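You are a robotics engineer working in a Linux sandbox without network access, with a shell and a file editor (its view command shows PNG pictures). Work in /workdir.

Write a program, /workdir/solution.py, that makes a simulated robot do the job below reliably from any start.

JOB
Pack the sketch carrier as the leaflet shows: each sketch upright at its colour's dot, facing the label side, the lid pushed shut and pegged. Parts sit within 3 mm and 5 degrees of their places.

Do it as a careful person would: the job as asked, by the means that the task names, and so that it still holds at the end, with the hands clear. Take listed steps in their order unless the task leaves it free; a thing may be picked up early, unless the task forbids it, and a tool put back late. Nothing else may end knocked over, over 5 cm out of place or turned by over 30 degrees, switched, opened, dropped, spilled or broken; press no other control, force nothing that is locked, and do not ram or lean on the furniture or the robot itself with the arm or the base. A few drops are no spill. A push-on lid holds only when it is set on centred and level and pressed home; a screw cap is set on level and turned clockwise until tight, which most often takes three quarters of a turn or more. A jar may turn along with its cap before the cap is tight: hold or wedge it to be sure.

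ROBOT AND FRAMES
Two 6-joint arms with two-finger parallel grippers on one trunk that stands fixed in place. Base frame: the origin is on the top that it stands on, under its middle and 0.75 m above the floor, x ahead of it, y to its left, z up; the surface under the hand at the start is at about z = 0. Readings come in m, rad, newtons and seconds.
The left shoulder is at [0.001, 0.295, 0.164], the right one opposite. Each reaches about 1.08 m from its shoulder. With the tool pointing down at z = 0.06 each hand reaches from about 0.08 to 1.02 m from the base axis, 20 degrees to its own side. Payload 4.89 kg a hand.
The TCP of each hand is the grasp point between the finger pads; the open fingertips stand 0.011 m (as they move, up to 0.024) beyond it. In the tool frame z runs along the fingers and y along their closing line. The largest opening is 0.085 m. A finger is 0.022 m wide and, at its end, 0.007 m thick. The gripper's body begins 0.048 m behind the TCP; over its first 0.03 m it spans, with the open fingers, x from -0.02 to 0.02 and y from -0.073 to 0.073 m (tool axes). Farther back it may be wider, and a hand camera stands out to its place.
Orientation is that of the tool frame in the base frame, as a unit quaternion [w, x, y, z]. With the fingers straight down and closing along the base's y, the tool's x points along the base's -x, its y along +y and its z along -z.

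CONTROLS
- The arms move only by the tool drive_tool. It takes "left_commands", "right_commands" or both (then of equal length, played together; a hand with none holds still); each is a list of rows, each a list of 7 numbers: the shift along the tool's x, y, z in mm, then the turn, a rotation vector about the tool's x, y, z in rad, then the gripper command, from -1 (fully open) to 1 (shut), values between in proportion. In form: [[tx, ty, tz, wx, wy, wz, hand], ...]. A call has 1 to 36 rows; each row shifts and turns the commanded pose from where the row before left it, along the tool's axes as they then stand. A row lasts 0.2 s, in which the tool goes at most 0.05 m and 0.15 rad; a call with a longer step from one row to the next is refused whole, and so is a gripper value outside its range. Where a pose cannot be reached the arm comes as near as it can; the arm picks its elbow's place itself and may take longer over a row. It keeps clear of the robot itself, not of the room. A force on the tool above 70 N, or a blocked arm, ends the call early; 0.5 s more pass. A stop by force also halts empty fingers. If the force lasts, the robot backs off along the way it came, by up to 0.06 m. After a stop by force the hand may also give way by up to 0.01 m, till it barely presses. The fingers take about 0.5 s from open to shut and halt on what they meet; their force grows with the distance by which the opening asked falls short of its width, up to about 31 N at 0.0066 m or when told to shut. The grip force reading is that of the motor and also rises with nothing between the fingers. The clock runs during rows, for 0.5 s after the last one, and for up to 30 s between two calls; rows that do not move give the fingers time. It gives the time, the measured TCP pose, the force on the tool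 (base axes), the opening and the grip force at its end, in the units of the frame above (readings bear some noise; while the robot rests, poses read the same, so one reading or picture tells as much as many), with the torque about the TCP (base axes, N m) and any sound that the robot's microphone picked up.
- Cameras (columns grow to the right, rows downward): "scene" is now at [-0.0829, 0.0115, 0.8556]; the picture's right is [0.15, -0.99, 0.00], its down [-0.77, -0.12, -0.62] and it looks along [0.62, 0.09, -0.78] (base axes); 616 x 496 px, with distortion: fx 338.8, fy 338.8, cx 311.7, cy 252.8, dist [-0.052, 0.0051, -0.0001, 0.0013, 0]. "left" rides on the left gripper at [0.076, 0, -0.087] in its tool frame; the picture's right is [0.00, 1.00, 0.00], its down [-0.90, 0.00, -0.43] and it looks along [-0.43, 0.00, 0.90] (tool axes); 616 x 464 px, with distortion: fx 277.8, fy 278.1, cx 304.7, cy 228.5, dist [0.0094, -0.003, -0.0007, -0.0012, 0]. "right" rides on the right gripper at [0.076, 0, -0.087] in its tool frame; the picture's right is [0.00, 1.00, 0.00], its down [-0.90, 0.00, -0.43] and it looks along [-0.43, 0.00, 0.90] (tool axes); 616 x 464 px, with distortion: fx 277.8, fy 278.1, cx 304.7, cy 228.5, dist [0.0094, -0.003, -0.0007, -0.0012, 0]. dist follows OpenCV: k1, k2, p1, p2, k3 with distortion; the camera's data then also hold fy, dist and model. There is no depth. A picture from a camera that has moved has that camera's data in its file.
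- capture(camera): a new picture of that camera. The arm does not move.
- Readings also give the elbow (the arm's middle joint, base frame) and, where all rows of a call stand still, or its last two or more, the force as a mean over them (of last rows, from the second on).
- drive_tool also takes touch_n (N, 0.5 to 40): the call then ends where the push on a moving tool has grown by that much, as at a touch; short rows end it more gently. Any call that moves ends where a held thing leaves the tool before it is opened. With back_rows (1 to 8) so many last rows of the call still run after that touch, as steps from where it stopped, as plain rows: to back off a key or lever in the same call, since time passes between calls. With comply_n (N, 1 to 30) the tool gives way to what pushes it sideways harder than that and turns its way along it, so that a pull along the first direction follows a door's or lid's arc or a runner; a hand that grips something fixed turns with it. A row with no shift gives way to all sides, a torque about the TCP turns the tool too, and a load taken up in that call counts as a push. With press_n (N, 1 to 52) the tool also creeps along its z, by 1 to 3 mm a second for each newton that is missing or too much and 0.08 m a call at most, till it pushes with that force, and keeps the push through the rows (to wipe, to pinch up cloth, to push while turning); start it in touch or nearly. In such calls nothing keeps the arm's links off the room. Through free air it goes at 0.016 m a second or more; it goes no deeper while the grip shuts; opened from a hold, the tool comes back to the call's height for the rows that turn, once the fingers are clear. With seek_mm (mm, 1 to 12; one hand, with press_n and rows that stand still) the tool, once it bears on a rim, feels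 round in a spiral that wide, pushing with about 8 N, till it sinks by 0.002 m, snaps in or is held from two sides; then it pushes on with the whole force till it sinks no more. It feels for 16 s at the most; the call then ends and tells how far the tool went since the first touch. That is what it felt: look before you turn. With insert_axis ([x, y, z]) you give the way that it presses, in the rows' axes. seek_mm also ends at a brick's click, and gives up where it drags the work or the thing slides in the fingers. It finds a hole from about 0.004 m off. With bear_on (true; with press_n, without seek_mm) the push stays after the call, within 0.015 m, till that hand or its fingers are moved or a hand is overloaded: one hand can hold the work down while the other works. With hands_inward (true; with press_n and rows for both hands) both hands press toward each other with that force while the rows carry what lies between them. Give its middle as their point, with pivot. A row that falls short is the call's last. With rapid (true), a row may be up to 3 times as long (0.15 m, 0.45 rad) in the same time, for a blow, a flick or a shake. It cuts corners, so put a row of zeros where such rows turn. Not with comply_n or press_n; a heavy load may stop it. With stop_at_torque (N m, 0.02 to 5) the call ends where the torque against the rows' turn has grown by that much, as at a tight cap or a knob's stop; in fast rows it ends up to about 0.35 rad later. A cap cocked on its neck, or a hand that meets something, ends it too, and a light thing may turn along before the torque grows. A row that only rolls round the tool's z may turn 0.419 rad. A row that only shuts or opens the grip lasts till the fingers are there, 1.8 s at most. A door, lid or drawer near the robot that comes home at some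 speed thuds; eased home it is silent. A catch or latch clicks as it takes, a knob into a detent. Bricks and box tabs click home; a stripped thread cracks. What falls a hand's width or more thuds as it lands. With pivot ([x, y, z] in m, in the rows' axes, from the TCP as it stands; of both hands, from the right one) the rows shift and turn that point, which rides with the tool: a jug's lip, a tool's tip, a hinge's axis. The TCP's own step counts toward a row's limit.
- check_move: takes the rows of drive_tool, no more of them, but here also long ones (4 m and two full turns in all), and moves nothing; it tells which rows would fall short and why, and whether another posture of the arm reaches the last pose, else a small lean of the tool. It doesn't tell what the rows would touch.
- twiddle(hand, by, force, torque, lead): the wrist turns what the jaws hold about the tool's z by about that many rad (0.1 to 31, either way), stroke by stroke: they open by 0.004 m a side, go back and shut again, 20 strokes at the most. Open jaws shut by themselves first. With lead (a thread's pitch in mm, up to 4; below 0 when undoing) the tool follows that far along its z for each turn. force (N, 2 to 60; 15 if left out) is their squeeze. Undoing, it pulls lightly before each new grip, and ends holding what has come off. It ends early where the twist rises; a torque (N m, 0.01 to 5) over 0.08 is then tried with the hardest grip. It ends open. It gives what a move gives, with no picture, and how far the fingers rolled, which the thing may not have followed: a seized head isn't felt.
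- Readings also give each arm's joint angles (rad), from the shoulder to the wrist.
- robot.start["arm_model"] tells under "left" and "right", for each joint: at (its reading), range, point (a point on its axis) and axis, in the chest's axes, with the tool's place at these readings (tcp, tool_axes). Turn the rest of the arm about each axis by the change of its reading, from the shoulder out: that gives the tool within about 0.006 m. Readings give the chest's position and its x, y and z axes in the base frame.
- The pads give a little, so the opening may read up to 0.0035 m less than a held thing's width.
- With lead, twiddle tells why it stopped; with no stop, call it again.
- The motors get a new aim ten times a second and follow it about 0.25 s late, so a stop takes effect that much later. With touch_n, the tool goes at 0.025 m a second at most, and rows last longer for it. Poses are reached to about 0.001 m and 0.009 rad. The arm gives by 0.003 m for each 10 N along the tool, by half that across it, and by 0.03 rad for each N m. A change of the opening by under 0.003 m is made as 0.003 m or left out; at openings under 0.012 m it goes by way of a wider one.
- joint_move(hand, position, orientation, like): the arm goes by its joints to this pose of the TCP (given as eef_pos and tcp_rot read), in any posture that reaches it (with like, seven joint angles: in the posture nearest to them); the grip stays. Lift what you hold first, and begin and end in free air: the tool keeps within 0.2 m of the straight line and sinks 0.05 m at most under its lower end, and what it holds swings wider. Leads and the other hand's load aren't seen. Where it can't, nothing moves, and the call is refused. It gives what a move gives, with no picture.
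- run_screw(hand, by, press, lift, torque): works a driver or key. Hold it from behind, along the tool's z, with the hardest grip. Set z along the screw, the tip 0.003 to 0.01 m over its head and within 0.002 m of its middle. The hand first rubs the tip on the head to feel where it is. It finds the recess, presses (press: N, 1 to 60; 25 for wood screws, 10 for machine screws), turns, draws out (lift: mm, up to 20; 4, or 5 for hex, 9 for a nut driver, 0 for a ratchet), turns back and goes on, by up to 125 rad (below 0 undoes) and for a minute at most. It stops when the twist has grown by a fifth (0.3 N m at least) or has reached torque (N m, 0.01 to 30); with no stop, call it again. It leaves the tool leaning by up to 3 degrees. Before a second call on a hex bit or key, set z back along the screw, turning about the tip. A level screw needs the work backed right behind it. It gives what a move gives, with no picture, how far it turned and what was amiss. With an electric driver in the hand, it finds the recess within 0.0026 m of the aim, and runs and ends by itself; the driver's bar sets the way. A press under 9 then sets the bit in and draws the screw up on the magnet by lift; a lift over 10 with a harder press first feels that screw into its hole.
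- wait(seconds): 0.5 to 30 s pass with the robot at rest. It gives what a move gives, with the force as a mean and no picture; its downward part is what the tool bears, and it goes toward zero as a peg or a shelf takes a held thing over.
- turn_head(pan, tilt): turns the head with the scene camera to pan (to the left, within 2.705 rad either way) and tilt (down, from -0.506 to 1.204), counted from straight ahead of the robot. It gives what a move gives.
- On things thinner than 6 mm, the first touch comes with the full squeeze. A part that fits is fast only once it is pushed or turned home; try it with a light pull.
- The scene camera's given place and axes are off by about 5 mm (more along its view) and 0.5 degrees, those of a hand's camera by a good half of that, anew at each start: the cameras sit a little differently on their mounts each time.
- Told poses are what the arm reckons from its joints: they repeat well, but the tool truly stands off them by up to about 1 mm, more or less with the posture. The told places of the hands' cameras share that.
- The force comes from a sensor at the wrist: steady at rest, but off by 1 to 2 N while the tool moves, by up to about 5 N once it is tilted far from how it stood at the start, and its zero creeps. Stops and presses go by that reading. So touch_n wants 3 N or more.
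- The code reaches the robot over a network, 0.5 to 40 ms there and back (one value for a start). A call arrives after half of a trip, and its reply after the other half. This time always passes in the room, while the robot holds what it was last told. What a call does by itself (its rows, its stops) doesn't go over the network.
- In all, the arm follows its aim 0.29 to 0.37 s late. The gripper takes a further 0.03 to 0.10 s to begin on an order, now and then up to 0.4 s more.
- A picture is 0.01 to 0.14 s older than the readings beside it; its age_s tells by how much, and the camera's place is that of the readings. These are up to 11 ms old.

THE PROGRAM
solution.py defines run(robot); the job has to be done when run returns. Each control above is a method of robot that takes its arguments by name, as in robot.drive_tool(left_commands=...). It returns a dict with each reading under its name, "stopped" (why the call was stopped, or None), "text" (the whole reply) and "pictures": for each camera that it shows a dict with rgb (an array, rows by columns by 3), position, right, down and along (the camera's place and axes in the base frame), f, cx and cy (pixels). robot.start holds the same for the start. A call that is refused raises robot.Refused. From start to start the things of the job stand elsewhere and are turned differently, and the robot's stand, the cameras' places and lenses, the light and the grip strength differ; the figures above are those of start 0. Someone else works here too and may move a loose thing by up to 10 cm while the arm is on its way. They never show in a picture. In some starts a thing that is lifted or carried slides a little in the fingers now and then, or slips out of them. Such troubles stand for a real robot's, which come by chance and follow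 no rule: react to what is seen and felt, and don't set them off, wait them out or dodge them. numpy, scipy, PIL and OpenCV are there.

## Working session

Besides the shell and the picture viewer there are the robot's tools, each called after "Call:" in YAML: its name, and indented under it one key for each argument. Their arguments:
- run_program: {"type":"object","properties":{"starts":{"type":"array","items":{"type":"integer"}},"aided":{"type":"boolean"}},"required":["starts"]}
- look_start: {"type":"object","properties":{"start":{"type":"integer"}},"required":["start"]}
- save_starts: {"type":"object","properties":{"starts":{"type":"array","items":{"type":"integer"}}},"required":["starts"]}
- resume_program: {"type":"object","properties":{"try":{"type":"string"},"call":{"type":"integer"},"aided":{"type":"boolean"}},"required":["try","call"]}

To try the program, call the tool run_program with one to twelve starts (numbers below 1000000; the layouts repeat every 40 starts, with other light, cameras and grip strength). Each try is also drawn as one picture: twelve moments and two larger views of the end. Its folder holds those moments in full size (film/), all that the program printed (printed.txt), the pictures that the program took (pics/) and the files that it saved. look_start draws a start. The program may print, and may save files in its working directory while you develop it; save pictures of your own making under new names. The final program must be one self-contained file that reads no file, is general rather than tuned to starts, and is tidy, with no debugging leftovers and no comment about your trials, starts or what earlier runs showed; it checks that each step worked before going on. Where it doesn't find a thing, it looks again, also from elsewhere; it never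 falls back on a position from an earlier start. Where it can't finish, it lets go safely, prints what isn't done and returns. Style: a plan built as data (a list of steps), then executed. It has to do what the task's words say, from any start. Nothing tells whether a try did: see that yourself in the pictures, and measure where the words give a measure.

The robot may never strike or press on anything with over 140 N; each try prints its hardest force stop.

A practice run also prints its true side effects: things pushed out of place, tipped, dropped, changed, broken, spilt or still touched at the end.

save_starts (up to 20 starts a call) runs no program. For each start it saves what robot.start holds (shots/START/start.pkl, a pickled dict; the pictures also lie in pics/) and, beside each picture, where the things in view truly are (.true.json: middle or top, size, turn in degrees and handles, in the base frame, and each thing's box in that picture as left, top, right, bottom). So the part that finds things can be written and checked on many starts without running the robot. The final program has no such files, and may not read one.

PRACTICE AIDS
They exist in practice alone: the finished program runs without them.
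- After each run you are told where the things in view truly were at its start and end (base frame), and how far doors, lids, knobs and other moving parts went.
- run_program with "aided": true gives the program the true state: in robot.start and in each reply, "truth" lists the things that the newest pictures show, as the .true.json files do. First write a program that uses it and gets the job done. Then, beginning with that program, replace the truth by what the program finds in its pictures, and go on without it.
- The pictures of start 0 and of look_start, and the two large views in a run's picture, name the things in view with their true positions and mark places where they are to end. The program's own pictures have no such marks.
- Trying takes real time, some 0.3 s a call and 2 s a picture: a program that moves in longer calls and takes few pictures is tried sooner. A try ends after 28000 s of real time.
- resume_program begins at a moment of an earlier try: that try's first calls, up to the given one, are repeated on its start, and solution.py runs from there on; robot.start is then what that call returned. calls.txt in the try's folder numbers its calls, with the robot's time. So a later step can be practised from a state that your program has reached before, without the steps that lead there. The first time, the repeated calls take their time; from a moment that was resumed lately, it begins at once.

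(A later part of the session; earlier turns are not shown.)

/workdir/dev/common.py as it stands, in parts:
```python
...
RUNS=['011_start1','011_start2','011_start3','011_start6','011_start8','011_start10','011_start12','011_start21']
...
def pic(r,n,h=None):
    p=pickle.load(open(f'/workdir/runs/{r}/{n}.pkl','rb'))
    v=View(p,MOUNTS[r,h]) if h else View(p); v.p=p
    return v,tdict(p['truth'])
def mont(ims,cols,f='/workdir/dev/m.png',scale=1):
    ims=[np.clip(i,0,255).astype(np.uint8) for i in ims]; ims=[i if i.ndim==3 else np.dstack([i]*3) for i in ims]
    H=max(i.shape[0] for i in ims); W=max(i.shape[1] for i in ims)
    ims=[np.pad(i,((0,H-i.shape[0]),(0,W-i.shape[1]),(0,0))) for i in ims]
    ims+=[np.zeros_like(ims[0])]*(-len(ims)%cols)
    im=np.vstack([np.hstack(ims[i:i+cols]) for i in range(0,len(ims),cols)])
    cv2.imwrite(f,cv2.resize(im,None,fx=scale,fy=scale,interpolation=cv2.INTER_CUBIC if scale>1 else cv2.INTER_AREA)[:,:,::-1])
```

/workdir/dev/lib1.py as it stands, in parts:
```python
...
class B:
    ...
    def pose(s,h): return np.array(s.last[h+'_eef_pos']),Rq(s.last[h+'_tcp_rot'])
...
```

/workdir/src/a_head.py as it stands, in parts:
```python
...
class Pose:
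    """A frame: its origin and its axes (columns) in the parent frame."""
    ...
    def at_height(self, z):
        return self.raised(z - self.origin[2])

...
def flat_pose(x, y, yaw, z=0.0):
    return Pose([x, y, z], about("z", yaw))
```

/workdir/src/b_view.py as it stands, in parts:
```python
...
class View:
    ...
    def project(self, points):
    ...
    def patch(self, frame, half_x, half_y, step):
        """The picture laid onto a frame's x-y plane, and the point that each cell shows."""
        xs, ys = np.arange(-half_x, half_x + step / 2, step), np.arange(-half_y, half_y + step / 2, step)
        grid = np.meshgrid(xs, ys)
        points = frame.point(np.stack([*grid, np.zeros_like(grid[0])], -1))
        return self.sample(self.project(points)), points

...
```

```bash
cd /workdir; cat dev/common.py dev/lib1.py dev/aided1_run.py; ls dev runs
```

```text
import sys,pickle,time,glob,json,os
exec(''.join(open(f).read() for f in sorted(glob.glob('/workdir/src/[a-g]_*.py'))))
np.set_printoptions(suppress=True,precision=2,linewidth=220)
MOUNTS=pickle.load(open('/workdir/dev/mounts.pkl','rb'))
RUNS=['011_start1','011_start2','011_start3','011_start6','011_start8','011_start10','011_start12','011_start21']
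def tdict(l): return {t['name'].replace(' sea sketch','').replace('sketch carrier ','').replace('sketch ','').replace('sliding ','').replace('locking ',''):t for t in l or []}
def truth(s):
    T={}
    for f in glob.glob(f'/workdir/shots/{s}/pics/*.true.json'):
        d=json.load(open(f)); d=d if isinstance(d,list) else d.get('things',d.get('truth'))
        T.update(tdict(d))
    return T
def shot(s,cam): return View(pickle.load(open(f'/workdir/shots/{s}/start.pkl','rb'))['pictures'][cam])
def pic(r,n,h=None):
    p=pickle.load(open(f'/workdir/runs/{r}/{n}.pkl','rb'))
    v=View(p,MOUNTS[r,h]) if h else View(p); v.p=p
    return v,tdict(p['truth'])
def mont(ims,cols,f='/workdir/dev/m.png',scale=1):
    ims=[np.clip(i,0,255).astype(np.uint8) for i in ims]; ims=[i if i.ndim==3 else np.dstack([i]*3) for i in ims]
    H=max(i.shape[0] for i in ims); W=max(i.shape[1] for i in ims)
    ims=[np.pad(i,((0,H-i.shape[0]),(0,W-i.shape[1]),(0,0))) for i in ims]
    ims+=[np.zeros_like(ims[0])]*(-len(ims)%cols)
    im=np.vstack([np.hstack(ims[i:i+cols]) for i in range(0,len(ims),cols)])
    cv2.imwrite(f,cv2.resize(im,None,fx=scale,fy=scale,interpolation=cv2.INTER_CUBIC if scale>1 else cv2.INTER_AREA)[:,:,::-1])
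import numpy as np, cv2, pickle, time
np.set_printoptions(suppress=True)
from scipy.spatial.transform import Rotation as Rot
def Rq(q): return Rot.from_quat([q[1],q[2],q[3],q[0]]).as_matrix()
DOWN=np.diag([-1.,1,-1])
def Rz(a): return Rot.from_euler('z',a,degrees=True).as_matrix()
def Ry(a): return Rot.from_euler('y',a,degrees=True).as_matrix()
def Rx(a): return Rot.from_euler('x',a,degrees=True).as_matrix()
CAM=np.array([0.076,0,-0.087])
def G(w): return float(np.clip(1-2*w/0.085,-1,1))
class B:
    def __init__(s,robot):
        s.r=robot; s.last=robot.start; s.g={'left':-1,'right':-1}; s.aim={}
        s.cmd={h:s.pose(h) for h in s.g}
    def pose(s,h): return np.array(s.last[h+'_eef_pos']),Rq(s.last[h+'_tcp_rot'])
    def rows(s,h,p,R,g,step=0.04,turn=0.13):
        p0,R0=s.cmd[h]
        w=Rot.from_matrix(R0.T@R).as_rotvec()
        n=max(1,int(np.ceil(max(np.linalg.norm(p-p0)/step,np.linalg.norm(w)/turn))))
        out=[];Rc=R0
        for i in range(n):
            out.append([*(Rc.T@(p-p0)/n*1000),*(w/n),g]); Rc=Rc@Rot.from_rotvec(w/n).as_matrix()
        s.cmd[h]=(p,R)
        return [[float(v) for v in r] for r in out]
    def go(s,h,p=None,R=None,g=None,step=0.04,still=0,tag='',sync=False,**k):
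        p=np.array(s.cmd[h][0] if p is None else p,float)
        if R is None: R=s.aim.get(h,s.cmd[h][1]) if np.linalg.norm(p-s.cmd[h][0])>0 else s.cmd[h][1]
        else: s.aim[h]=R
        if g is not None: s.g[h]=g
        p0=s.cmd[h][0]
        rows=s.rows(h,p,R,s.g[h],step)+[[0,0,0,0,0,0,s.g[h]]]*still
        while rows:
            s.last=s.r.drive_tool(**{h+'_commands':rows[:36]},**k); rows=rows[36:]
            if s.last['stopped']: break
        q,Q=s.pose(h)
        if s.last['stopped'] or sync: s.cmd[h]=(q,Q)
        elif np.linalg.norm(p-p0)>0.015 and not k: s.cmd[h]=(p+0.5*(q-p),Rot.from_rotvec(0.3*Rot.from_matrix(Q@R.T).as_rotvec()).as_matrix()@R)
        print(tag,h[0],np.round(p*1000,1),'e',np.round((q-p)*1000,1),'r',np.round(np.degrees(Rot.from_matrix(Q@R.T).as_rotvec()),1),'F',s.last[h+'_ft_force'],s.last[h+'_wrist_torque'],'gap',s.last[h+'_finger_gap'],s.last[h+'_grasp_force'],(s.last['stopped'] or '').replace('the force on the tool changed by as much as was asked; the commanded pose now lies on the row\'s line, as far along as the tool got','TOUCH'),'t',s.last['clock'],{k:v for k,v in s.last.items() if 'sound' in k or 'heard' in k} or '')
        return s.last
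    def snap(s,c,name):
        r=s.r.capture(camera=c); p=r['pictures'][c]
        p=dict(p); p['rgb']=np.array(p['rgb'])
        if c!='scene': p['tcp']=s.last.get(c+'_eef_pos'); p['rot']=s.last.get(c+'_tcp_rot')
        p['truth']=r.get('truth'); s.truth={t['name']:t for t in p['truth'] or []}
        pickle.dump(p,open(name+'.pkl','wb')); cv2.imwrite(name+'.png',p['rgb'][:,:,::-1]); return p
    def look(s,h,target,yaw,pitch,dist,name):
        R=Rz(yaw)@Ry(-(pitch-25.55))@DOWN
        along=R@np.array([-0.4313,0,0.9022])
        s.go(h,np.array(target)-along*dist-R@CAM,R,still=1)
        return s.snap(h,name)
    def tr(s,*names):
        print('   TRUTH',[(n,s.truth[n]['centre'],s.truth[n].get('yaw'),s.truth[n].get('tilt')) for n in names if n in s.truth])
    def turn(s,h,p,y0,y1,**k):
        if abs(y1-y0)>120: s.go(h,(s.cmd[h][0]+p)/2,Rz((y0+y1)/2)@DOWN)
        return s.go(h,p,Rz(y1)@DOWN,**k)
def run(robot):
    b=B(robot)
    T={t['name']:t for t in robot.start['truth']}
    C=np.array(T['sketch carrier']['centre'])*[1,1,0]
    R=Rz(-90)@DOWN
    park={'left':C+[0,0.42,0.3],'right':C+[0,-0.36,0.3]}
    b.go('right',[0.5,-0.4,0.38],DOWN)
    b.go('left',[0.52,0.05,0.42],DOWN,still=1); b.snap('left','over'); b.snap('scene','over_s'); T.update(b.truth)
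    for h in ('left','right'):
        P=C+[0,0.04,0.2]
        b.go(h,P+[0,0,0.1],Rz(90)@DOWN,still=1); b.snap(h,f'cal_{h}_0')
        for i,(y,t,dz) in enumerate([(90,0,0),(0,0,0),(-90,0,0),(-90,25,0),(-90,-20,0),(-90,0,0.1)]):
            b.go(h,P+[0,0,dz],Rz(y)@Ry(t)@DOWN,still=2); b.snap(h,f'cal_{h}_{i+1}')
        b.go(h,park[h],R)
    for col,dx in [('pink',50),('yellow',30),('blue',10),('green',-10),('orange',-30),('purple',-50)]:
        n=col+' sea sketch'
        S=np.array(T[n]['centre'])*[1,1,0]+[0.0005,0,0]
        h='left' if S[1]>C[1] else 'right'
        b.go(h,S+[0.03,0,0.19],R,g=G(0.04),still=1,tag=col); b.snap(h,col+'_a')
        b.tr(n)
        b.go(h,S+[0,0,0.15])
        b.go(h,S+[0,0,0.109],step=0.02)
        b.go(h,g=1,still=2,tag='grip')
        b.go(h,S+[0,0,0.24],step=0.025,tag='lift')
        D=C+[dx/1000,-0.0065,0]
        b.go(h,D+[0,0.003,0.235],still=1); b.snap(h,col+'_c')
        b.tr(n,'sketch carrier')
        if b.last[h+'_finger_gap']<0.001: print('LOST',col); b.go(h,park[h]); b.snap('scene',col+'_lost'); b.tr(n); continue
        C=np.array(b.truth['sketch carrier']['centre'])*[1,1,0]
        t=np.array(b.truth[n]['centre'])-b.pose(h)[0]-[0,0,-0.053]
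        print('   INHAND',np.round(t*1000,1),b.truth[n]['tilt'])
        if np.abs(t).max()<0.0012: t*=0
        D=C+[dx/1000,-0.0065,0]-t
        b.go(h,D+[0,0.003,0.098+0.1155],step=0.01,touch_n=5,tag='low')
        b.go(h,D+[0,-0.001,0.098+0.1155],step=0.002,tag='wall')
        b.go(h,D+[0,-0.001,0.098+0.1],step=0.003,touch_n=5,tag='in')
        b.go(h,D+[0,0,0.098+0.01],step=0.005,touch_n=6,tag='down')
        b.go(h,g=G(0.005),still=1,tag='open'); b.go(h,g=G(0.0082),tag='open')
        b.go(h,D+[0,0,0.2],step=0.02,tag='up',still=1); b.snap(h,col+'_e')
        b.tr(n,'sketch carrier'); C=np.array(b.truth['sketch carrier']['centre'])*[1,1,0]
        b.go(h,park[h])
    h='left'
    L=T['sliding lid']
    b.go(h,np.array(L['centre'])*[1,1,0]+[0,0,0.2],R,g=-1,still=1); b.snap(h,'lid_0'); b.tr('sliding lid'); L=b.truth['sliding lid']
    a=(L['yaw']-90+180)%360-180; fin=0
    if a>140: a-=360
    P=np.array(L['centre'])*[1,1,0]+Rz(a)@[0,0.02,0]
    b.turn(h,P+[0,0,0.13],-90,a,g=G(0.04),still=1); b.snap(h,'lid_a')
    b.go(h,P+[0,0,0.042],step=0.02)
    b.go(h,g=1,still=2,tag='grip'); b.snap(h,'lid_b')
    b.go(h,P+[0,0,0.16],step=0.025,tag='lift')
    H=lambda lead,z: C+[0,lead+0.0925,z+0.031]
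    b.turn(h,H(0.066,0.125),a,0,still=1); b.snap(h,'lid_c'); b.tr('sliding lid','sketch carrier')
    print('   LIDINHAND',np.round((np.array(b.truth['sliding lid']['centre'])-b.pose(h)[0]-[0,-0.02,-0.019])*1000,1),b.truth['sliding lid']['yaw'],b.truth['sliding lid']['tilt'],b.last[h+'_finger_gap']) if 'sliding lid' in b.truth else 0
    RB=Rz(-90)@Ry(45)@DOWN
    b.go('right',C+[0,-0.16,0.16],RB,g=-1)
    b.go('right',C+[0,-0.11,0.085],RB,still=1); b.snap('right','back_a')
    b.go('right',C+[0,-0.0945,0.085],RB,step=0.003,touch_n=3,still=1,tag='back'); b.snap('right','back_b'); b.tr('sketch carrier')
    b.go(h,H(0.066,0.1112),step=0.003,touch_n=4)
    for y in (0.055,0.045,0.02,-0.02,-0.06,-0.078):
        b.go(h,H(y,0.1108),step=0.004,touch_n=12,tag='slide'); print('      R',b.last['right_ft_force'])
        if b.last['stopped']: break
    b.snap(h,'lid_d'); b.tr('sliding lid','sketch carrier')
    b.go(h,g=G(0.04),still=2,tag='open')
    b.go('right',C+[0,-0.16,0.16],RB)
    b.go(h,b.cmd[h][0]+[0,0,0.08],still=1); b.snap(h,'lid_e'); b.tr('sliding lid','sketch carrier'); b.go(h,park[h],R)
    C=np.array(b.truth['sketch carrier']['centre'])*[1,1,0]
    h='right'
    b.go(h,C+[0.1,-0.1,0.25],R,g=-1,still=1); b.snap(h,'peg_0'); b.tr('locking peg'); T.update(b.truth)
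    P=np.array(T['locking peg']['centre'])*[1,1,0]
    d=(P-C)[:2]; yaw=0 if 0 else -90
    near=d[0]<0.15 and d[1]>-0.11
    RP=Rz(90)@DOWN if not near else Rz(90)@DOWN
    RP=Rz(0)@Ry(25)@DOWN if near else Rz(90)@DOWN
    back=-RP[:,2]
    head=P+[0,0,0.035]
    b.go(h,head+back*0.13,RP,g=G(0.035),still=1); b.snap(h,'peg_a')
    b.go(h,head+back*0.017,step=0.005,touch_n=5,still=1); b.snap(h,'peg_b')
    b.go(h,g=1,still=2,tag='grip')
    b.go(h,head+back*0.017+[0,0,0.15],step=0.025,tag='lift')
    Hh=C+[0,0.0655,0.024]
    b.go(h,Hh+back*0.017+[0,0,0.16]); b.go(h,Hh+back*0.017+[0,0,0.125],still=1); b.snap(h,'peg_c'); b.tr('locking peg','sketch carrier')
    print('   PEGINHAND',np.round((np.array(b.truth['locking peg']['centre'])-b.pose(h)[0]+back*0.017+[0,0,0.008])*1000,1),b.truth['locking peg']['tilt'],b.last[h+'_finger_gap']) if 'locking peg' in b.truth else 0
    b.go(h,Hh+back*0.017+[0,0,0.095],step=0.002,touch_n=5,tag='peg'); b.snap(h,'peg_d'); b.tr('locking peg')
    b.go(h,g=G(0.03),still=2)
    b.go(h,b.cmd[h][0]+back*0.07,still=1); b.snap(h,'peg_e'); b.tr('locking peg')
    b.go(h,park[h],R)
dev:
aided1.py
aided1_run.py
cam.py
common.py
g1.py
g2.py
lib0.py
lib1.py
m.png
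m2.png
mont.py
mounts.pkl
strips.py
t_arm.py
t_arm2.py
t_cal.py
t_cal2.py
t_cal3.py
t_col.py
t_held.py
t_sk.py
t_sk2.py
tab.py

runs:
002_start1
004_start0
005_start0
006_start0
007_start0
008_start0
009_start0
010_start0
011_start1
011_start10
011_start12
011_start2
011_start21
011_start3
011_start6
011_start8
```

```bash
cd /workdir; cat > dev/t_lid0.py <<'E'
from common import *
ims=[]
for r in RUNS:
    v,T=pic(r,'over','left')
    L=T.get('lid'); print(r,L and (L['centre'],L['yaw'],L.get('tilt')), T.get('peg',{}).get('centre'))
    ims.append(v.rgb)
mont(ims[:6],3)
print(T)
E
cd dev; python3 t_lid0.py
```

```text
011_start1 ([0.657, 0.242, 0.023], 12.0, 0) [0.662, -0.047, 0.027]
011_start2 ([0.588, 0.186, 0.023], 90.0, 0) [0.589, -0.125, 0.027]
011_start3 ([0.638, 0.186, 0.023], 90.0, 0) [0.653, -0.124, 0.027]
011_start6 ([0.673, 0.2, 0.023], 2.0, 0) [0.618, -0.034, 0.027]
011_start8 ([0.588, 0.086, 0.023], 90.0, 0) [0.67, -0.159, 0.016]
011_start10 ([0.733, 0.111, 0.023], -90.0, 0) [0.705, -0.026, 0.027]
011_start12 ([0.604, 0.195, 0.023], 176.0, 0) [0.687, -0.084, 0.027]
011_start21 ([0.588, 0.136, 0.023], 90.0, 0) [0.541, -0.182, 0.027]
{'pink': {'name': 'pink sea sketch', 'centre': [0.511, -0.27, 0.056], 'size': [0.125, 0.003, 0.09], 'yaw': 90.0, 'tilt': 2, 'foot_top_z': [0.011, 0.101]}, 'yellow': {'name': 'yellow sea sketch', 'centre': [0.401, 0.305, 0.056], 'size': [0.125, 0.003, 0.09], 'yaw': 90.0, 'tilt': 2, 'foot_top_z': [0.011, 0.101]}, 'blue': {'name': 'blue sea sketch', 'centre': [0.401, -0.27, 0.056], 'size': [0.125, 0.003, 0.09], 'yaw': 90.0, 'tilt': 2, 'foot_top_z': [0.011, 0.101]}, 'green': {'name': 'green sea sketch', 'centre': [0.511, 0.305, 0.056], 'size': [0.125, 0.003, 0.09], 'yaw': 90.0, 'tilt': 2, 'foot_top_z': [0.011, 0.101]}, 'orange': {'name':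 'orange sea sketch', 'centre': [0.621, -0.27, 0.056], 'size': [0.125, 0.003, 0.09], 'yaw': 90.0, 'tilt': 2, 'foot_top_z': [0.011, 0.101]}, 'purple': {'name': 'purple sea sketch', 'centre': [0.621, 0.305, 0.056], 'size': [0.125, 0.003, 0.09], 'yaw': 90.0, 'tilt': 2, 'foot_top_z': [0.011, 0.101]}, 'lid': {'name': 'sliding lid', 'centre': [0.588, 0.136, 0.023], 'size': [0.145, 0.144, 0.024], 'yaw': 90.0, 'tilt': 0, 'foot_top_z': [0.011, 0.035]}, 'peg': {'name': 'locking peg', 'centre': [0.541, -0.182, 0.027], 'size': [0.016, 0.016, 0.032], 'yaw': -162.0, 'tilt': 0, 'foot_top_z': [0.011, 0.043]}, 'carrier': {'name': 'sketch carrier', 'centre': [0.465, -0.044, 0.065], 'size': [0.152, 0.152, 0.109], 'yaw': 90.0, 'tilt': 0, 'foot_top_z': [0.011, 0.12]}, 'work board': {'name': 'sketch carrier work board', 'centre': [0.5, 0.0, 0.015], 'size': [0.76, 0.33, 0.03], 'yaw': 90.0, 'tilt': 0, 'foot_top_z': [0.0, 0.031]}}
```

View /workdir/dev/m.png

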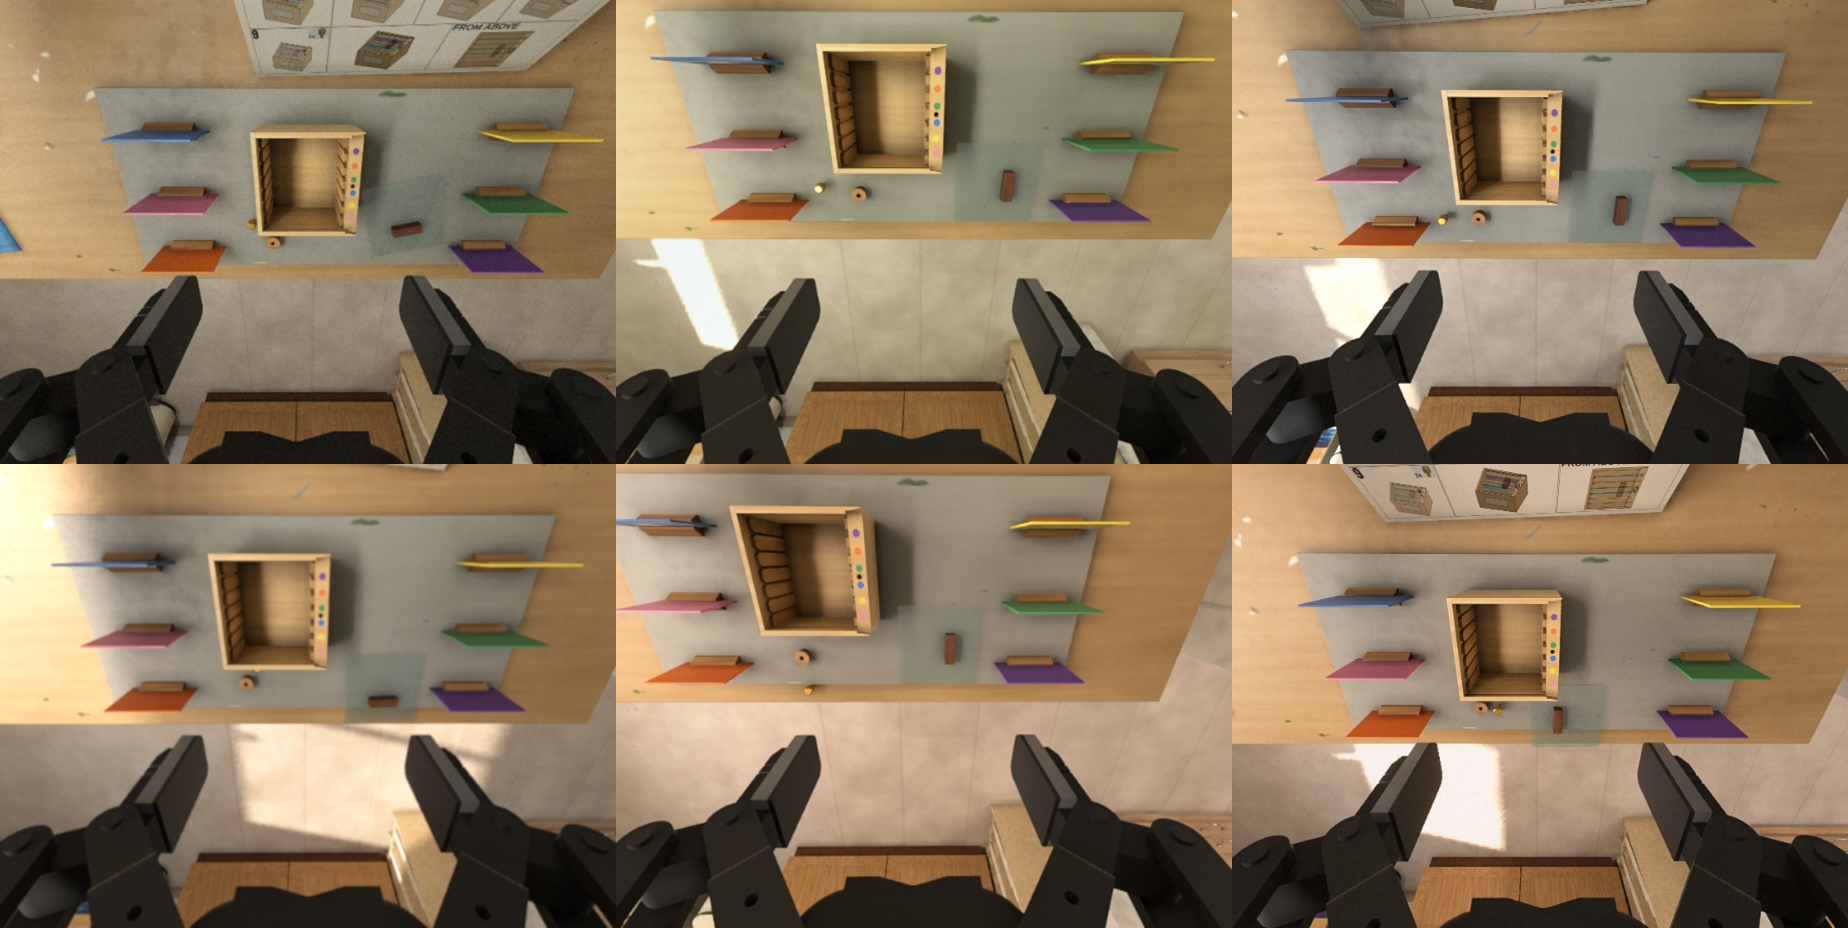

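```bash
cd /workdir/dev; cat > t_lid1.py <<'E'
from common import *
def hsv(rgb): 
    return cv2.cvtColor(np.float32(rgb).reshape(1,-1,3),cv2.COLOR_RGB2HSV)[0]
ims=[]
for r in RUNS:
    for n in ('over','lid_0','lid_a'):
        v,T=pic(r,n,'left')
        L=T.get('lid')
        if not L: continue
        P=flat_pose(*L['centre'][:2],L['yaw']-90,0.035)*Pose([0,0.02,0])
        im,_=v.patch(P,0.02,0.005,0.002)
        h=np.median(hsv(im),0)
        im2,_=v.patch(P.at_height(0.014)*Pose([0,-0.05,0]),0.02,0.005,0.002)
        print(r,n,h,np.median(im.reshape(-1,3),0),'plate',np.median(im2.reshape(-1,3),0))
        if n=='lid_0': ims.append(v.patch(P.at_height(0.014)*Pose([0,-0.02,0]),0.11,0.11,0.0005)[0])
mont(ims,4)
E
python3 t_lid1.py
```

```text
011_start1 over [20.78  0.58 89.64] [89.64 55.74 37.64] plate [113.72 117.51 104.37]
011_start1 lid_0 [ 19.55   0.38 119.86] [119.86  91.02  76.48] plate [133.29 137.81 124.18]
011_start1 lid_a [ 19.94   0.32 133.64] [133.64 106.69  92.53] plate [140.39 144.61 131.71]
011_start2 over [ 22.27   0.61 106.11] [106.11  66.    41.67] plate [134.34 137.61 116.17]
011_start2 lid_0 [ 22.48   0.42 137.51] [137.51 100.79  79.3 ] plate [159.24 163.98 141.98]
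011_start2 lid_a [ 21.93   0.57 112.51] [112.51  71.21  48.44] plate [142.17 146.21 124.42]
011_start3 over [ 19.67   0.56 103.13] [103.13  64.14  45.15] plate [131.37 135.97 125.16]
011_start3 lid_0 [ 17.33   0.37 112.35] [112.35  82.52  70.3 ] plate [135.87 139.7  131.8 ]
011_start3 lid_a [ 18.86   0.52 110.41] [110.41  70.81  52.88] plate [141.94 147.18 136.08]
011_start6 over [19.68  0.6  99.14] [99.14 59.   39.65] plate [122.84 123.15 110.13]
011_start6 lid_0 [ 17.38   0.36 112.96] [112.96  84.77  73.13] plate [125.01 125.82 114.03]
011_start6 lid_a [ 17.56   0.3  127.12] [127.12 101.29  90.09] plate [129.09 130.01 118.18]
011_start8 over [ 18.97   0.59 113.51] [113.51  67.66  46.92] plate [139.78 134.19 116.  ]
011_start8 lid_0 [ 18.23   0.46 132.46] [132.46  89.71  70.98] plate [159.85 154.   135.78]
011_start8 lid_a [ 18.91   0.59 113.75] [113.75  66.99  46.4 ] plate [147.29 141.85 123.03]
011_start10 over [ 18.68   0.61 110.86] [110.86  63.16  42.88] plate [125.67 120.23 104.39]
011_start10 lid_0 [ 17.48   0.37 120.08] [120.08  87.89  74.73] plate [111.53 106.92  94.1 ]
011_start10 lid_a [ 17.96   0.55 123.73] [123.73  75.37  54.97] plate [125.63 120.14 105.48]
011_start12 over [19.75  0.56 84.03] [84.03 51.77 36.63] plate [110.72 112.36 101.91]
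011_start12 lid_0 [ 16.86   0.36 106.84] [106.84  79.27  68.34] plate [126.34 128.36 117.97]
011_start12 lid_a [19.18  0.55 87.52] [87.52 54.46 39.22] plate [117.2  119.18 108.32]
011_start21 over [18.89  0.5  86.95] [86.95 57.44 43.79] plate [110.93 119.96 116.16]
011_start21 lid_0 [ 14.98   0.33 103.97] [103.97  78.24  69.77] plate [128.36 138.09 135.78]
011_start21 lid_a [18.4   0.48 96.22] [96.22 64.13 50.66] plate [125.39 135.53 132.08]
```

View /workdir/dev/m.png

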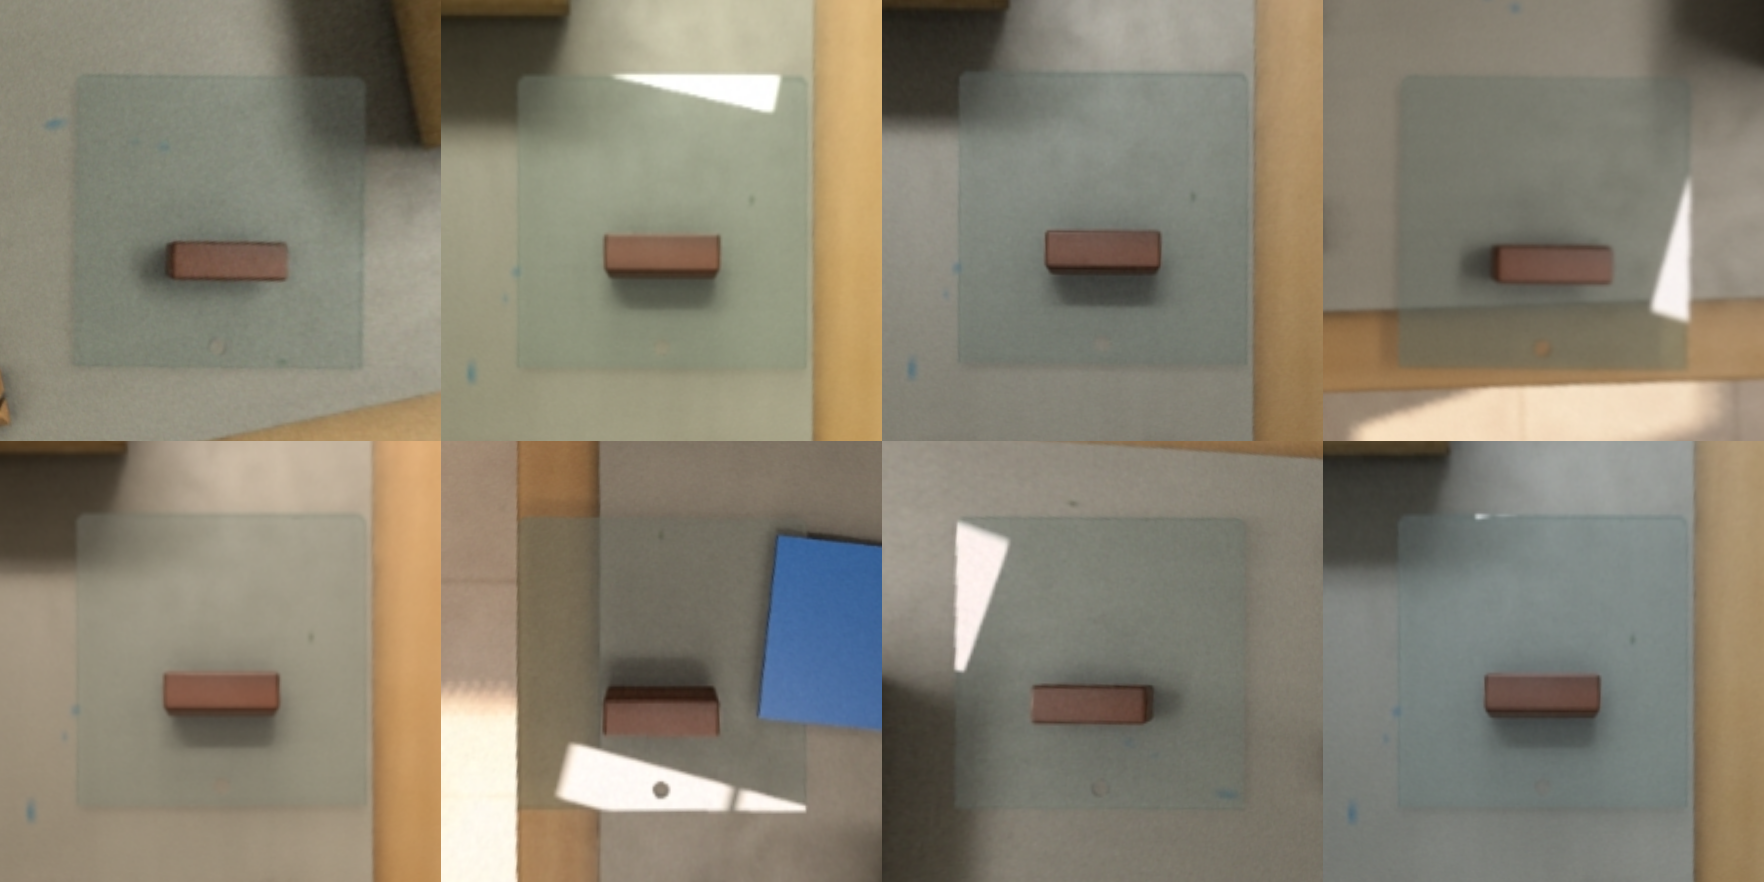

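```bash
cd /workdir/dev; cat > t_peg0.py <<'E'
from common import *
ims=[]
for n,h in (('over','left'),('peg_0','right'),('peg_a','right'),('peg_b','right'),('peg_c','right')):
    for r in RUNS:
        try: v,T=pic(r,n,h)
        except Exception as e: ims.append(np.zeros((240,240,3))); continue
        L=T.get('peg')
        if not L: ims.append(np.zeros((240,240,3))); continue
        c=np.array(L['centre']); d=np.linalg.norm(c-v.pose.origin); s=int(0.035/d*278)
        u=v.project(c)
        im=cv2.getRectSubPix(v.rgb,(2*s,2*s),tuple(map(float,u)))
        ims.append(cv2.resize(im,(240,240),interpolation=cv2.INTER_CUBIC))
mont(ims,8)
E
python3 t_peg0.py
```

```text
(no output)
```

View /workdir/dev/m.png

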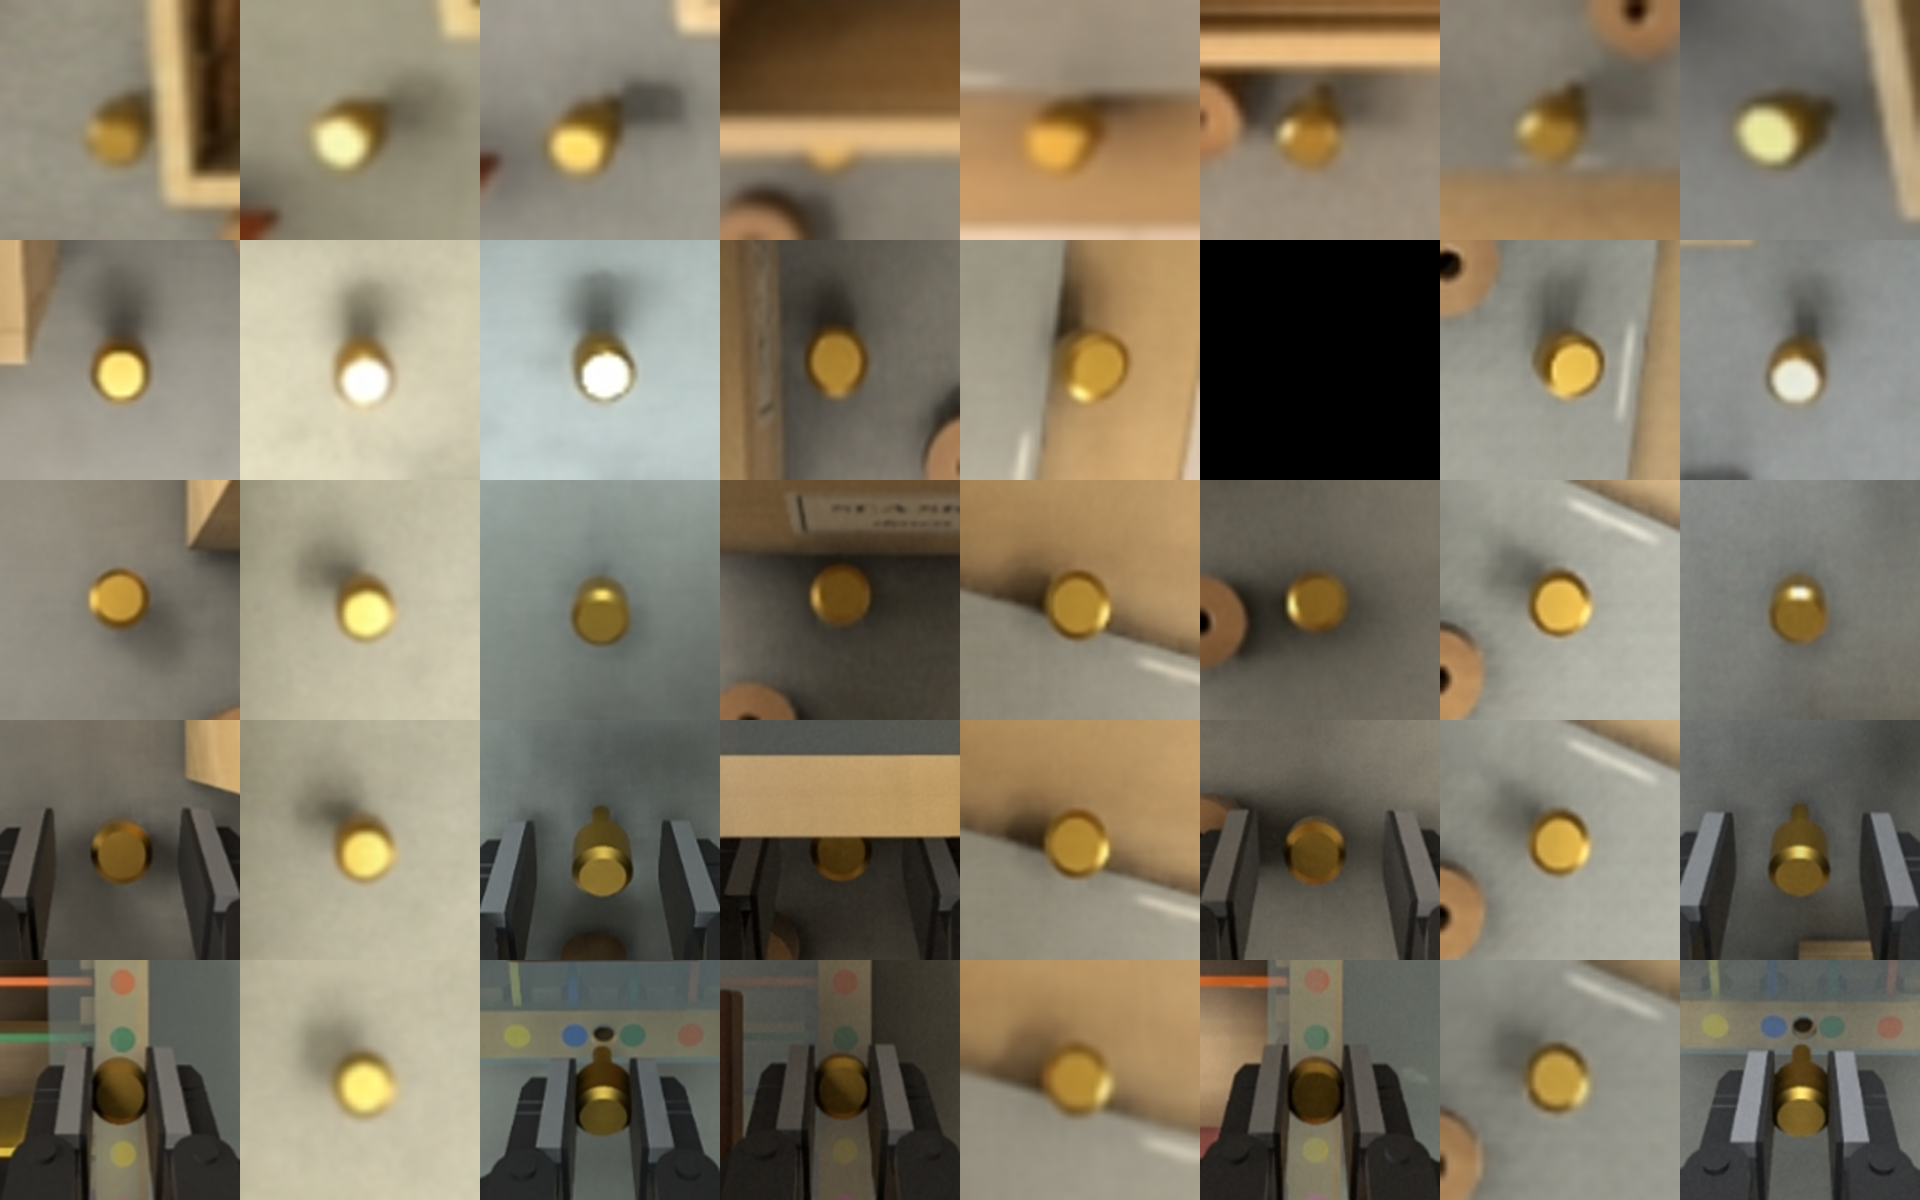

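```bash
cd /workdir; for s in 2 8 12 3; do echo == $s; tail -n 17 runs/011_start$s/printed.txt | cut -c1-260; done
```

```text
== 2
 r [565. -99. 250.] e [-0.2  0.9  0. ] r [ 0.2  0.  -0.2] F [0.4, -0.4, 0.0] [0.03, 0.05, -0.02] gap 0.0851 0.0  t 236.2 
   TRUTH [('locking peg', [0.589, -0.125, 0.027], 112.0, 0)]
 r [ 589. -125.  165.] e [-14.2  15.7  52.5] r [  0.2  -0.2 112.8] F [1.0, -0.1, 0.0] [0.0, 0.14, 0.01] gap 0.0352 0.0  t 238.9 
 r [ 589. -125.   52.] e [-13.   13.5 161. ] r [  0.2  -0.2 112.4] F [0.7, 0.1, -0.3] [-0.03, 0.1, 0.01] gap 0.0352 0.1  t 239.9 
grip r [ 589. -125.   52.] e [-13.   13.4 161.1] r [  0.5  -0.5 112.4] F [0.7, -0.2, 0.2] [0.01, 0.11, 0.02] gap 0.0 18.9  t 241.3 
lift r [ 589. -125.  202.] e [-12.8  12.7 160.4] r [  0.5  -0.5 112.4] F [0.6, 0.0, -1.1] [-0.01, 0.1, -0.02] gap 0.0 19.5  t 243.3 
 r [465.   66.5 201. ] e [ 103.7 -184.8  158.1] r [  0.6  -0.6 111.9] F [0.7, -0.2, -0.3] [0.04, 0.09, 0.0] gap 0.0 19.1  t 244.1 
 r [465.   66.5 166. ] e [ 102.5 -186.1  191.3] r [  0.5  -0.5 111.9] F [0.5, 0.0, -0.1] [0.0, 0.08, 0.0] gap 0.0 18.4  t 244.9 
   TRUTH [('locking peg', [0.589, -0.125, 0.027], 112.0, 0), ('sketch carrier', [0.465, 0.001, 0.065], 90.0, 0)]
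   PEGINHAND [  21.5   -5.4 -305.3] 0 0.0
peg r [465.   66.5 136. ] e [  67.7 -238.5  161.9] r [  5.   -3.1 105.5] F [1.2, -0.3, -0.1] [0.03, 0.19, 0.0] gap 0.0 19.3  t 257.0 
   TRUTH [('locking peg', [0.589, -0.125, 0.027], 112.0, 0)]
 r [465.   66.5 136. ] e [  67.7 -238.5  161.8] r [  5.   -3.1 105.5] F [1.3, -0.1, 0.2] [0.02, 0.2, 0.0] gap 0.0299 0.0  t 258.6 
 r [465.   66.5 206. ] e [  69.8 -242.8  161.5] r [  4.9  -3.2 105. ] F [0.8, 0.2, 0.2] [-0.04, 0.12, 0.02] gap 0.0299 0.1  t 259.9 
   TRUTH [('locking peg', [0.589, -0.125, 0.027], 112.0, 0)]
 r [ 465. -354.  300.] e [345.   57.4  71.9] r [ 3.5 -1.9 72.9] F [1.0, 0.1, -0.5] [-0.02, 0.14, 0.01] gap 0.0299 0.1  t 264.6 
....................................................................................................................................................................................................................................................................
== 8
 r [ 565. -199.  250.] e [0.2 0.2 0.2] r [-0.   0.2 -0.2] F [0.0, -0.1, -0.3] [0.01, -0.01, -0.01] gap 0.0852 0.0  t 247.9 
   TRUTH [('locking peg', [0.67, -0.159, 0.016], -56.0, 0)]
 r [ 670. -159.  165.] e [-60.4 -24.5  49.4] r [  0.3  -0.1 105.1] F [0.1, -0.3, 0.4] [0.04, 0.02, 0.0] gap 0.0353 0.1  t 250.8 
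 r [ 670. -159.   52.] e [-60.5 -25.7 157.2] r [  0.5  -0.5 104.7] F [0.2, -0.3, 0.3] [0.03, 0.02, 0.0] gap 0.0353 0.0  t 251.9 
grip r [ 670. -159.   52.] e [-60.5 -25.7 157.2] r [  0.5  -0.5 104.7] F [0.0, -0.1, 0.2] [0.01, 0.0, 0.01] gap 0.0 25.3  t 253.4 
lift r [ 670. -159.  202.] e [-60.  -26.9 156.6] r [  0.5  -0.5 104.7] F [0.2, -0.2, -0.3] [0.03, 0.01, -0.01] gap 0.0 25.6  t 255.5 
 r [465.  -33.5 201. ] e [ 137.5 -158.7  154.7] r [  0.5  -0.5 104.2] F [-0.2, -0.3, 0.3] [0.05, -0.01, 0.0] gap 0.0 25.7  t 256.4 
 r [465.  -33.5 166. ] e [ 135.4 -161.8  187.3] r [  0.8  -1.  103.5] F [0.6, 0.0, 0.2] [0.01, 0.1, 0.0] gap 0.0 25.8  t 257.2 
   TRUTH [('locking peg', [0.67, -0.159, 0.016], -56.0, 0), ('sketch carrier', [0.465, -0.099, 0.065], 90.0, 0)]
   PEGINHAND [  69.6   36.3 -312.3] 0 0.0
peg r [465.  -33.5 136. ] e [  67.9 -238.9  119.2] r [ 6.8 -4.4 92.7] F [0.4, 0.2, 0.1] [0.0, 0.07, 0.03] gap 0.0 25.1  t 276.0 
   TRUTH [('locking peg', [0.67, -0.159, 0.016], -56.0, 0)]
 r [465.  -33.5 136. ] e [  67.9 -238.9  119.2] r [ 6.8 -4.4 92.3] F [-0.2, 0.3, -0.3] [0.0, -0.03, 0.01] gap 0.03 0.0  t 278.1 
 r [465.  -33.5 206. ] e [  69.4 -246.   118.7] r [ 6.3 -4.2 91.8] F [-0.4, -0.1, -0.2] [0.02, -0.08, 0.0] gap 0.03 0.1  t 279.4 
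   TRUTH [('locking peg', [0.67, -0.159, 0.016], -56.0, 0)]
 r [ 465. -454.  300.] e [323.1  12.1  45.3] r [ 4.6 -2.9 64.3] F [-0.3, -0.7, 0.4] [0.11, -0.06, -0.01] gap 0.03 0.1  t 284.3 
....................................................................................................................................................................................................................................................................
== 12
 r [ 615. -101.  250.] e [0.1 0.  0.5] r [-0.1 -0.1 -0.2] F [-0.4, -0.2, 0.0] [-0.02, -0.07, -0.02] gap 0.0849 0.0  t 255.5 
   TRUTH [('locking peg', [0.687, -0.084, 0.027], 171.0, 0)]
 r [687. -84. 165.] e [-43.8 -11.9  52.9] r [  0.3   0.3 111.9] F [0.1, 0.6, 0.3] [-0.14, 0.02, -0.02] gap 0.0357 0.0  t 258.2 
 r [687. -84.  52.] e [-43.1 -12.6 160.8] r [  0.6  -0.2 111.9] F [-0.1, 0.1, 0.4] [-0.04, -0.01, -0.01] gap 0.0357 0.0  t 259.4 
grip r [687. -84.  52.] e [-43.1 -12.6 160.8] r [  0.6  -0.2 111.9] F [0.2, 0.2, 0.6] [-0.06, 0.04, -0.01] gap 0.0 22.6  t 261.0 
lift r [687. -84. 202.] e [-43.  -14.1 160.6] r [  0.6  -0.2 111.9] F [-0.1, 0.1, -0.1] [-0.04, 0.0, -0.03] gap 0.0 22.3  t 263.1 
 r [515.   64.5 201. ] e [ 122.4 -168.7  158.6] r [  0.7  -0.3 111.4] F [0.4, 0.7, 0.1] [-0.12, 0.08, -0.02] gap 0.0 22.0  t 264.0 
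 r [515.   64.5 166. ] e [ 120.1 -171.7  190.3] r [  1.   -0.6 111. ] F [0.5, 0.1, 0.0] [-0.04, 0.07, -0.02] gap 0.0 21.9  t 264.9 
   TRUTH [('locking peg', [0.687, -0.084, 0.027], 171.0, 0), ('sketch carrier', [0.515, -0.001, 0.065], 90.0, 0)]
   PEGINHAND [  51.9   23.2 -304.3] 0 0.0
peg r [515.   64.5 136. ] e [  62.2 -252.1  125.9] r [  8.   -4.3 101.7] F [0.1, -0.2, -0.2] [0.01, 0.03, -0.02] gap 0.0 21.5  t 283.6 
   TRUTH [('locking peg', [0.687, -0.084, 0.027], 171.0, 0)]
 r [515.   64.5 136. ] e [  62.2 -252.   125.9] r [  8.   -4.3 101.7] F [0.0, 0.0, -0.1] [-0.03, 0.02, -0.02] gap 0.03 0.1  t 285.3 
 r [515.   64.5 206. ] e [  65.2 -259.6  125.9] r [  7.7  -4.2 101.2] F [-0.1, -0.4, 0.1] [0.02, -0.01, -0.01] gap 0.03 0.0  t 286.6 
   TRUTH [('locking peg', [0.687, -0.084, 0.027], 171.0, 0)]
 r [ 515. -354.  300.] e [327.2  31.5  47.3] r [ 5.2 -2.8 70.5] F [0.1, -0.2, 0.0] [-0.01, 0.03, -0.04] gap 0.03 0.1  t 291.6 
....................................................................................................................................................................................................................................................................
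== 3
 r [ 615. -100.  250.] e [ 0.  -0.1  0.1] r [ 0.1  0.1 -0. ] F [-0.5, -0.3, 0.4] [0.02, -0.09, -0.01] gap 0.0852 0.0  t 238.4 
   TRUTH [('locking peg', [0.653, -0.124, 0.027], 125.0, 0)]
 r [ 653. -124.  165.] e [ 0.4 -0.3 -0.4] r [ 0.2 -0.   0.2] F [-0.7, 0.4, 0.9] [-0.08, -0.11, 0.01] gap 0.0348 0.1  t 244.3 
 r [ 653. -124.   52.] e [1.  0.1 0.5] r [ 0.2 -0.   0.2] F [0.0, 0.3, 0.9] [-0.05, -0.01, 0.01] gap 0.0348 0.0  t 249.7 
grip r [ 653. -124.   52.] e [1.  0.1 0.5] r [ 0.2 -0.1  0.2] F [0.0, 0.3, 1.1] [-0.04, -0.04, 0.01] gap 0.0156 29.9  t 251.2 
lift r [ 653. -124.  202.] e [ 0.5  0.  -0.1] r [ 0.2 -0.   0.2] F [0.4, -0.4, 0.6] [0.06, 0.05, -0.01] gap 0.0156 29.8  t 253.2 
 r [515.   65.5 201. ] e [0.9 0.4 0. ] r [ 0.2 -0.   0.2] F [0.2, -0.3, 0.3] [0.04, 0.0, 0.0] gap 0.0156 29.6  t 255.0 
 r [515.   65.5 166. ] e [ 0.5 -0.3 -0.6] r [ 0.1 -0.2 -0.3] F [0.3, -0.9, 0.4] [0.13, 0.02, 0.02] gap 0.0156 30.2  t 256.0 
   TRUTH [('locking peg', [0.516, 0.065, 0.14], 125.0, 0), ('sketch carrier', [0.515, 0.0, 0.065], 90.0, 0)]
   PEGINHAND [ 0.5 -0.2 -0.4] 0 0.0156
peg r [515.   65.5 136. ] e [0.3 0.  2.4] r [ 0.1 -0.2  0.1] F [-0.2, 0.2, 1.7] [-0.02, -0.01, 0.0] gap 0.0156 29.9 stopped in row 15 (right hand): TOUCH t 259.7 
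   TRUTH [('locking peg', [0.516, 0.065, 0.113], 125.0, 0)]
 r [515.3  65.5 138.4] e [0. 0. 0.] r [-0.1  0.1  0.1] F [-0.1, 0.0, 1.3] [-0.01, -0.02, 0.0] gap 0.0295 0.0  t 261.2 
 r [515.3  65.5 208.4] e [0.  0.  0.5] r [0.  0.2 0.1] F [-0.3, 0.1, 0.7] [-0.03, -0.04, -0.01] gap 0.0295 0.0  t 262.5 
   TRUTH [('locking peg', [0.516, 0.065, 0.113], 125.0, 0)]
 r [ 515. -354.  300.] e [  0.1 187.1 -40.3] r [ -0.5  -0.4 -80.1] F [0.1, -0.1, 1.1] [0.01, 0.01, 0.0] gap 0.0295 0.1  t 266.1 
....................................................................................................................................................................................................................................................................
```

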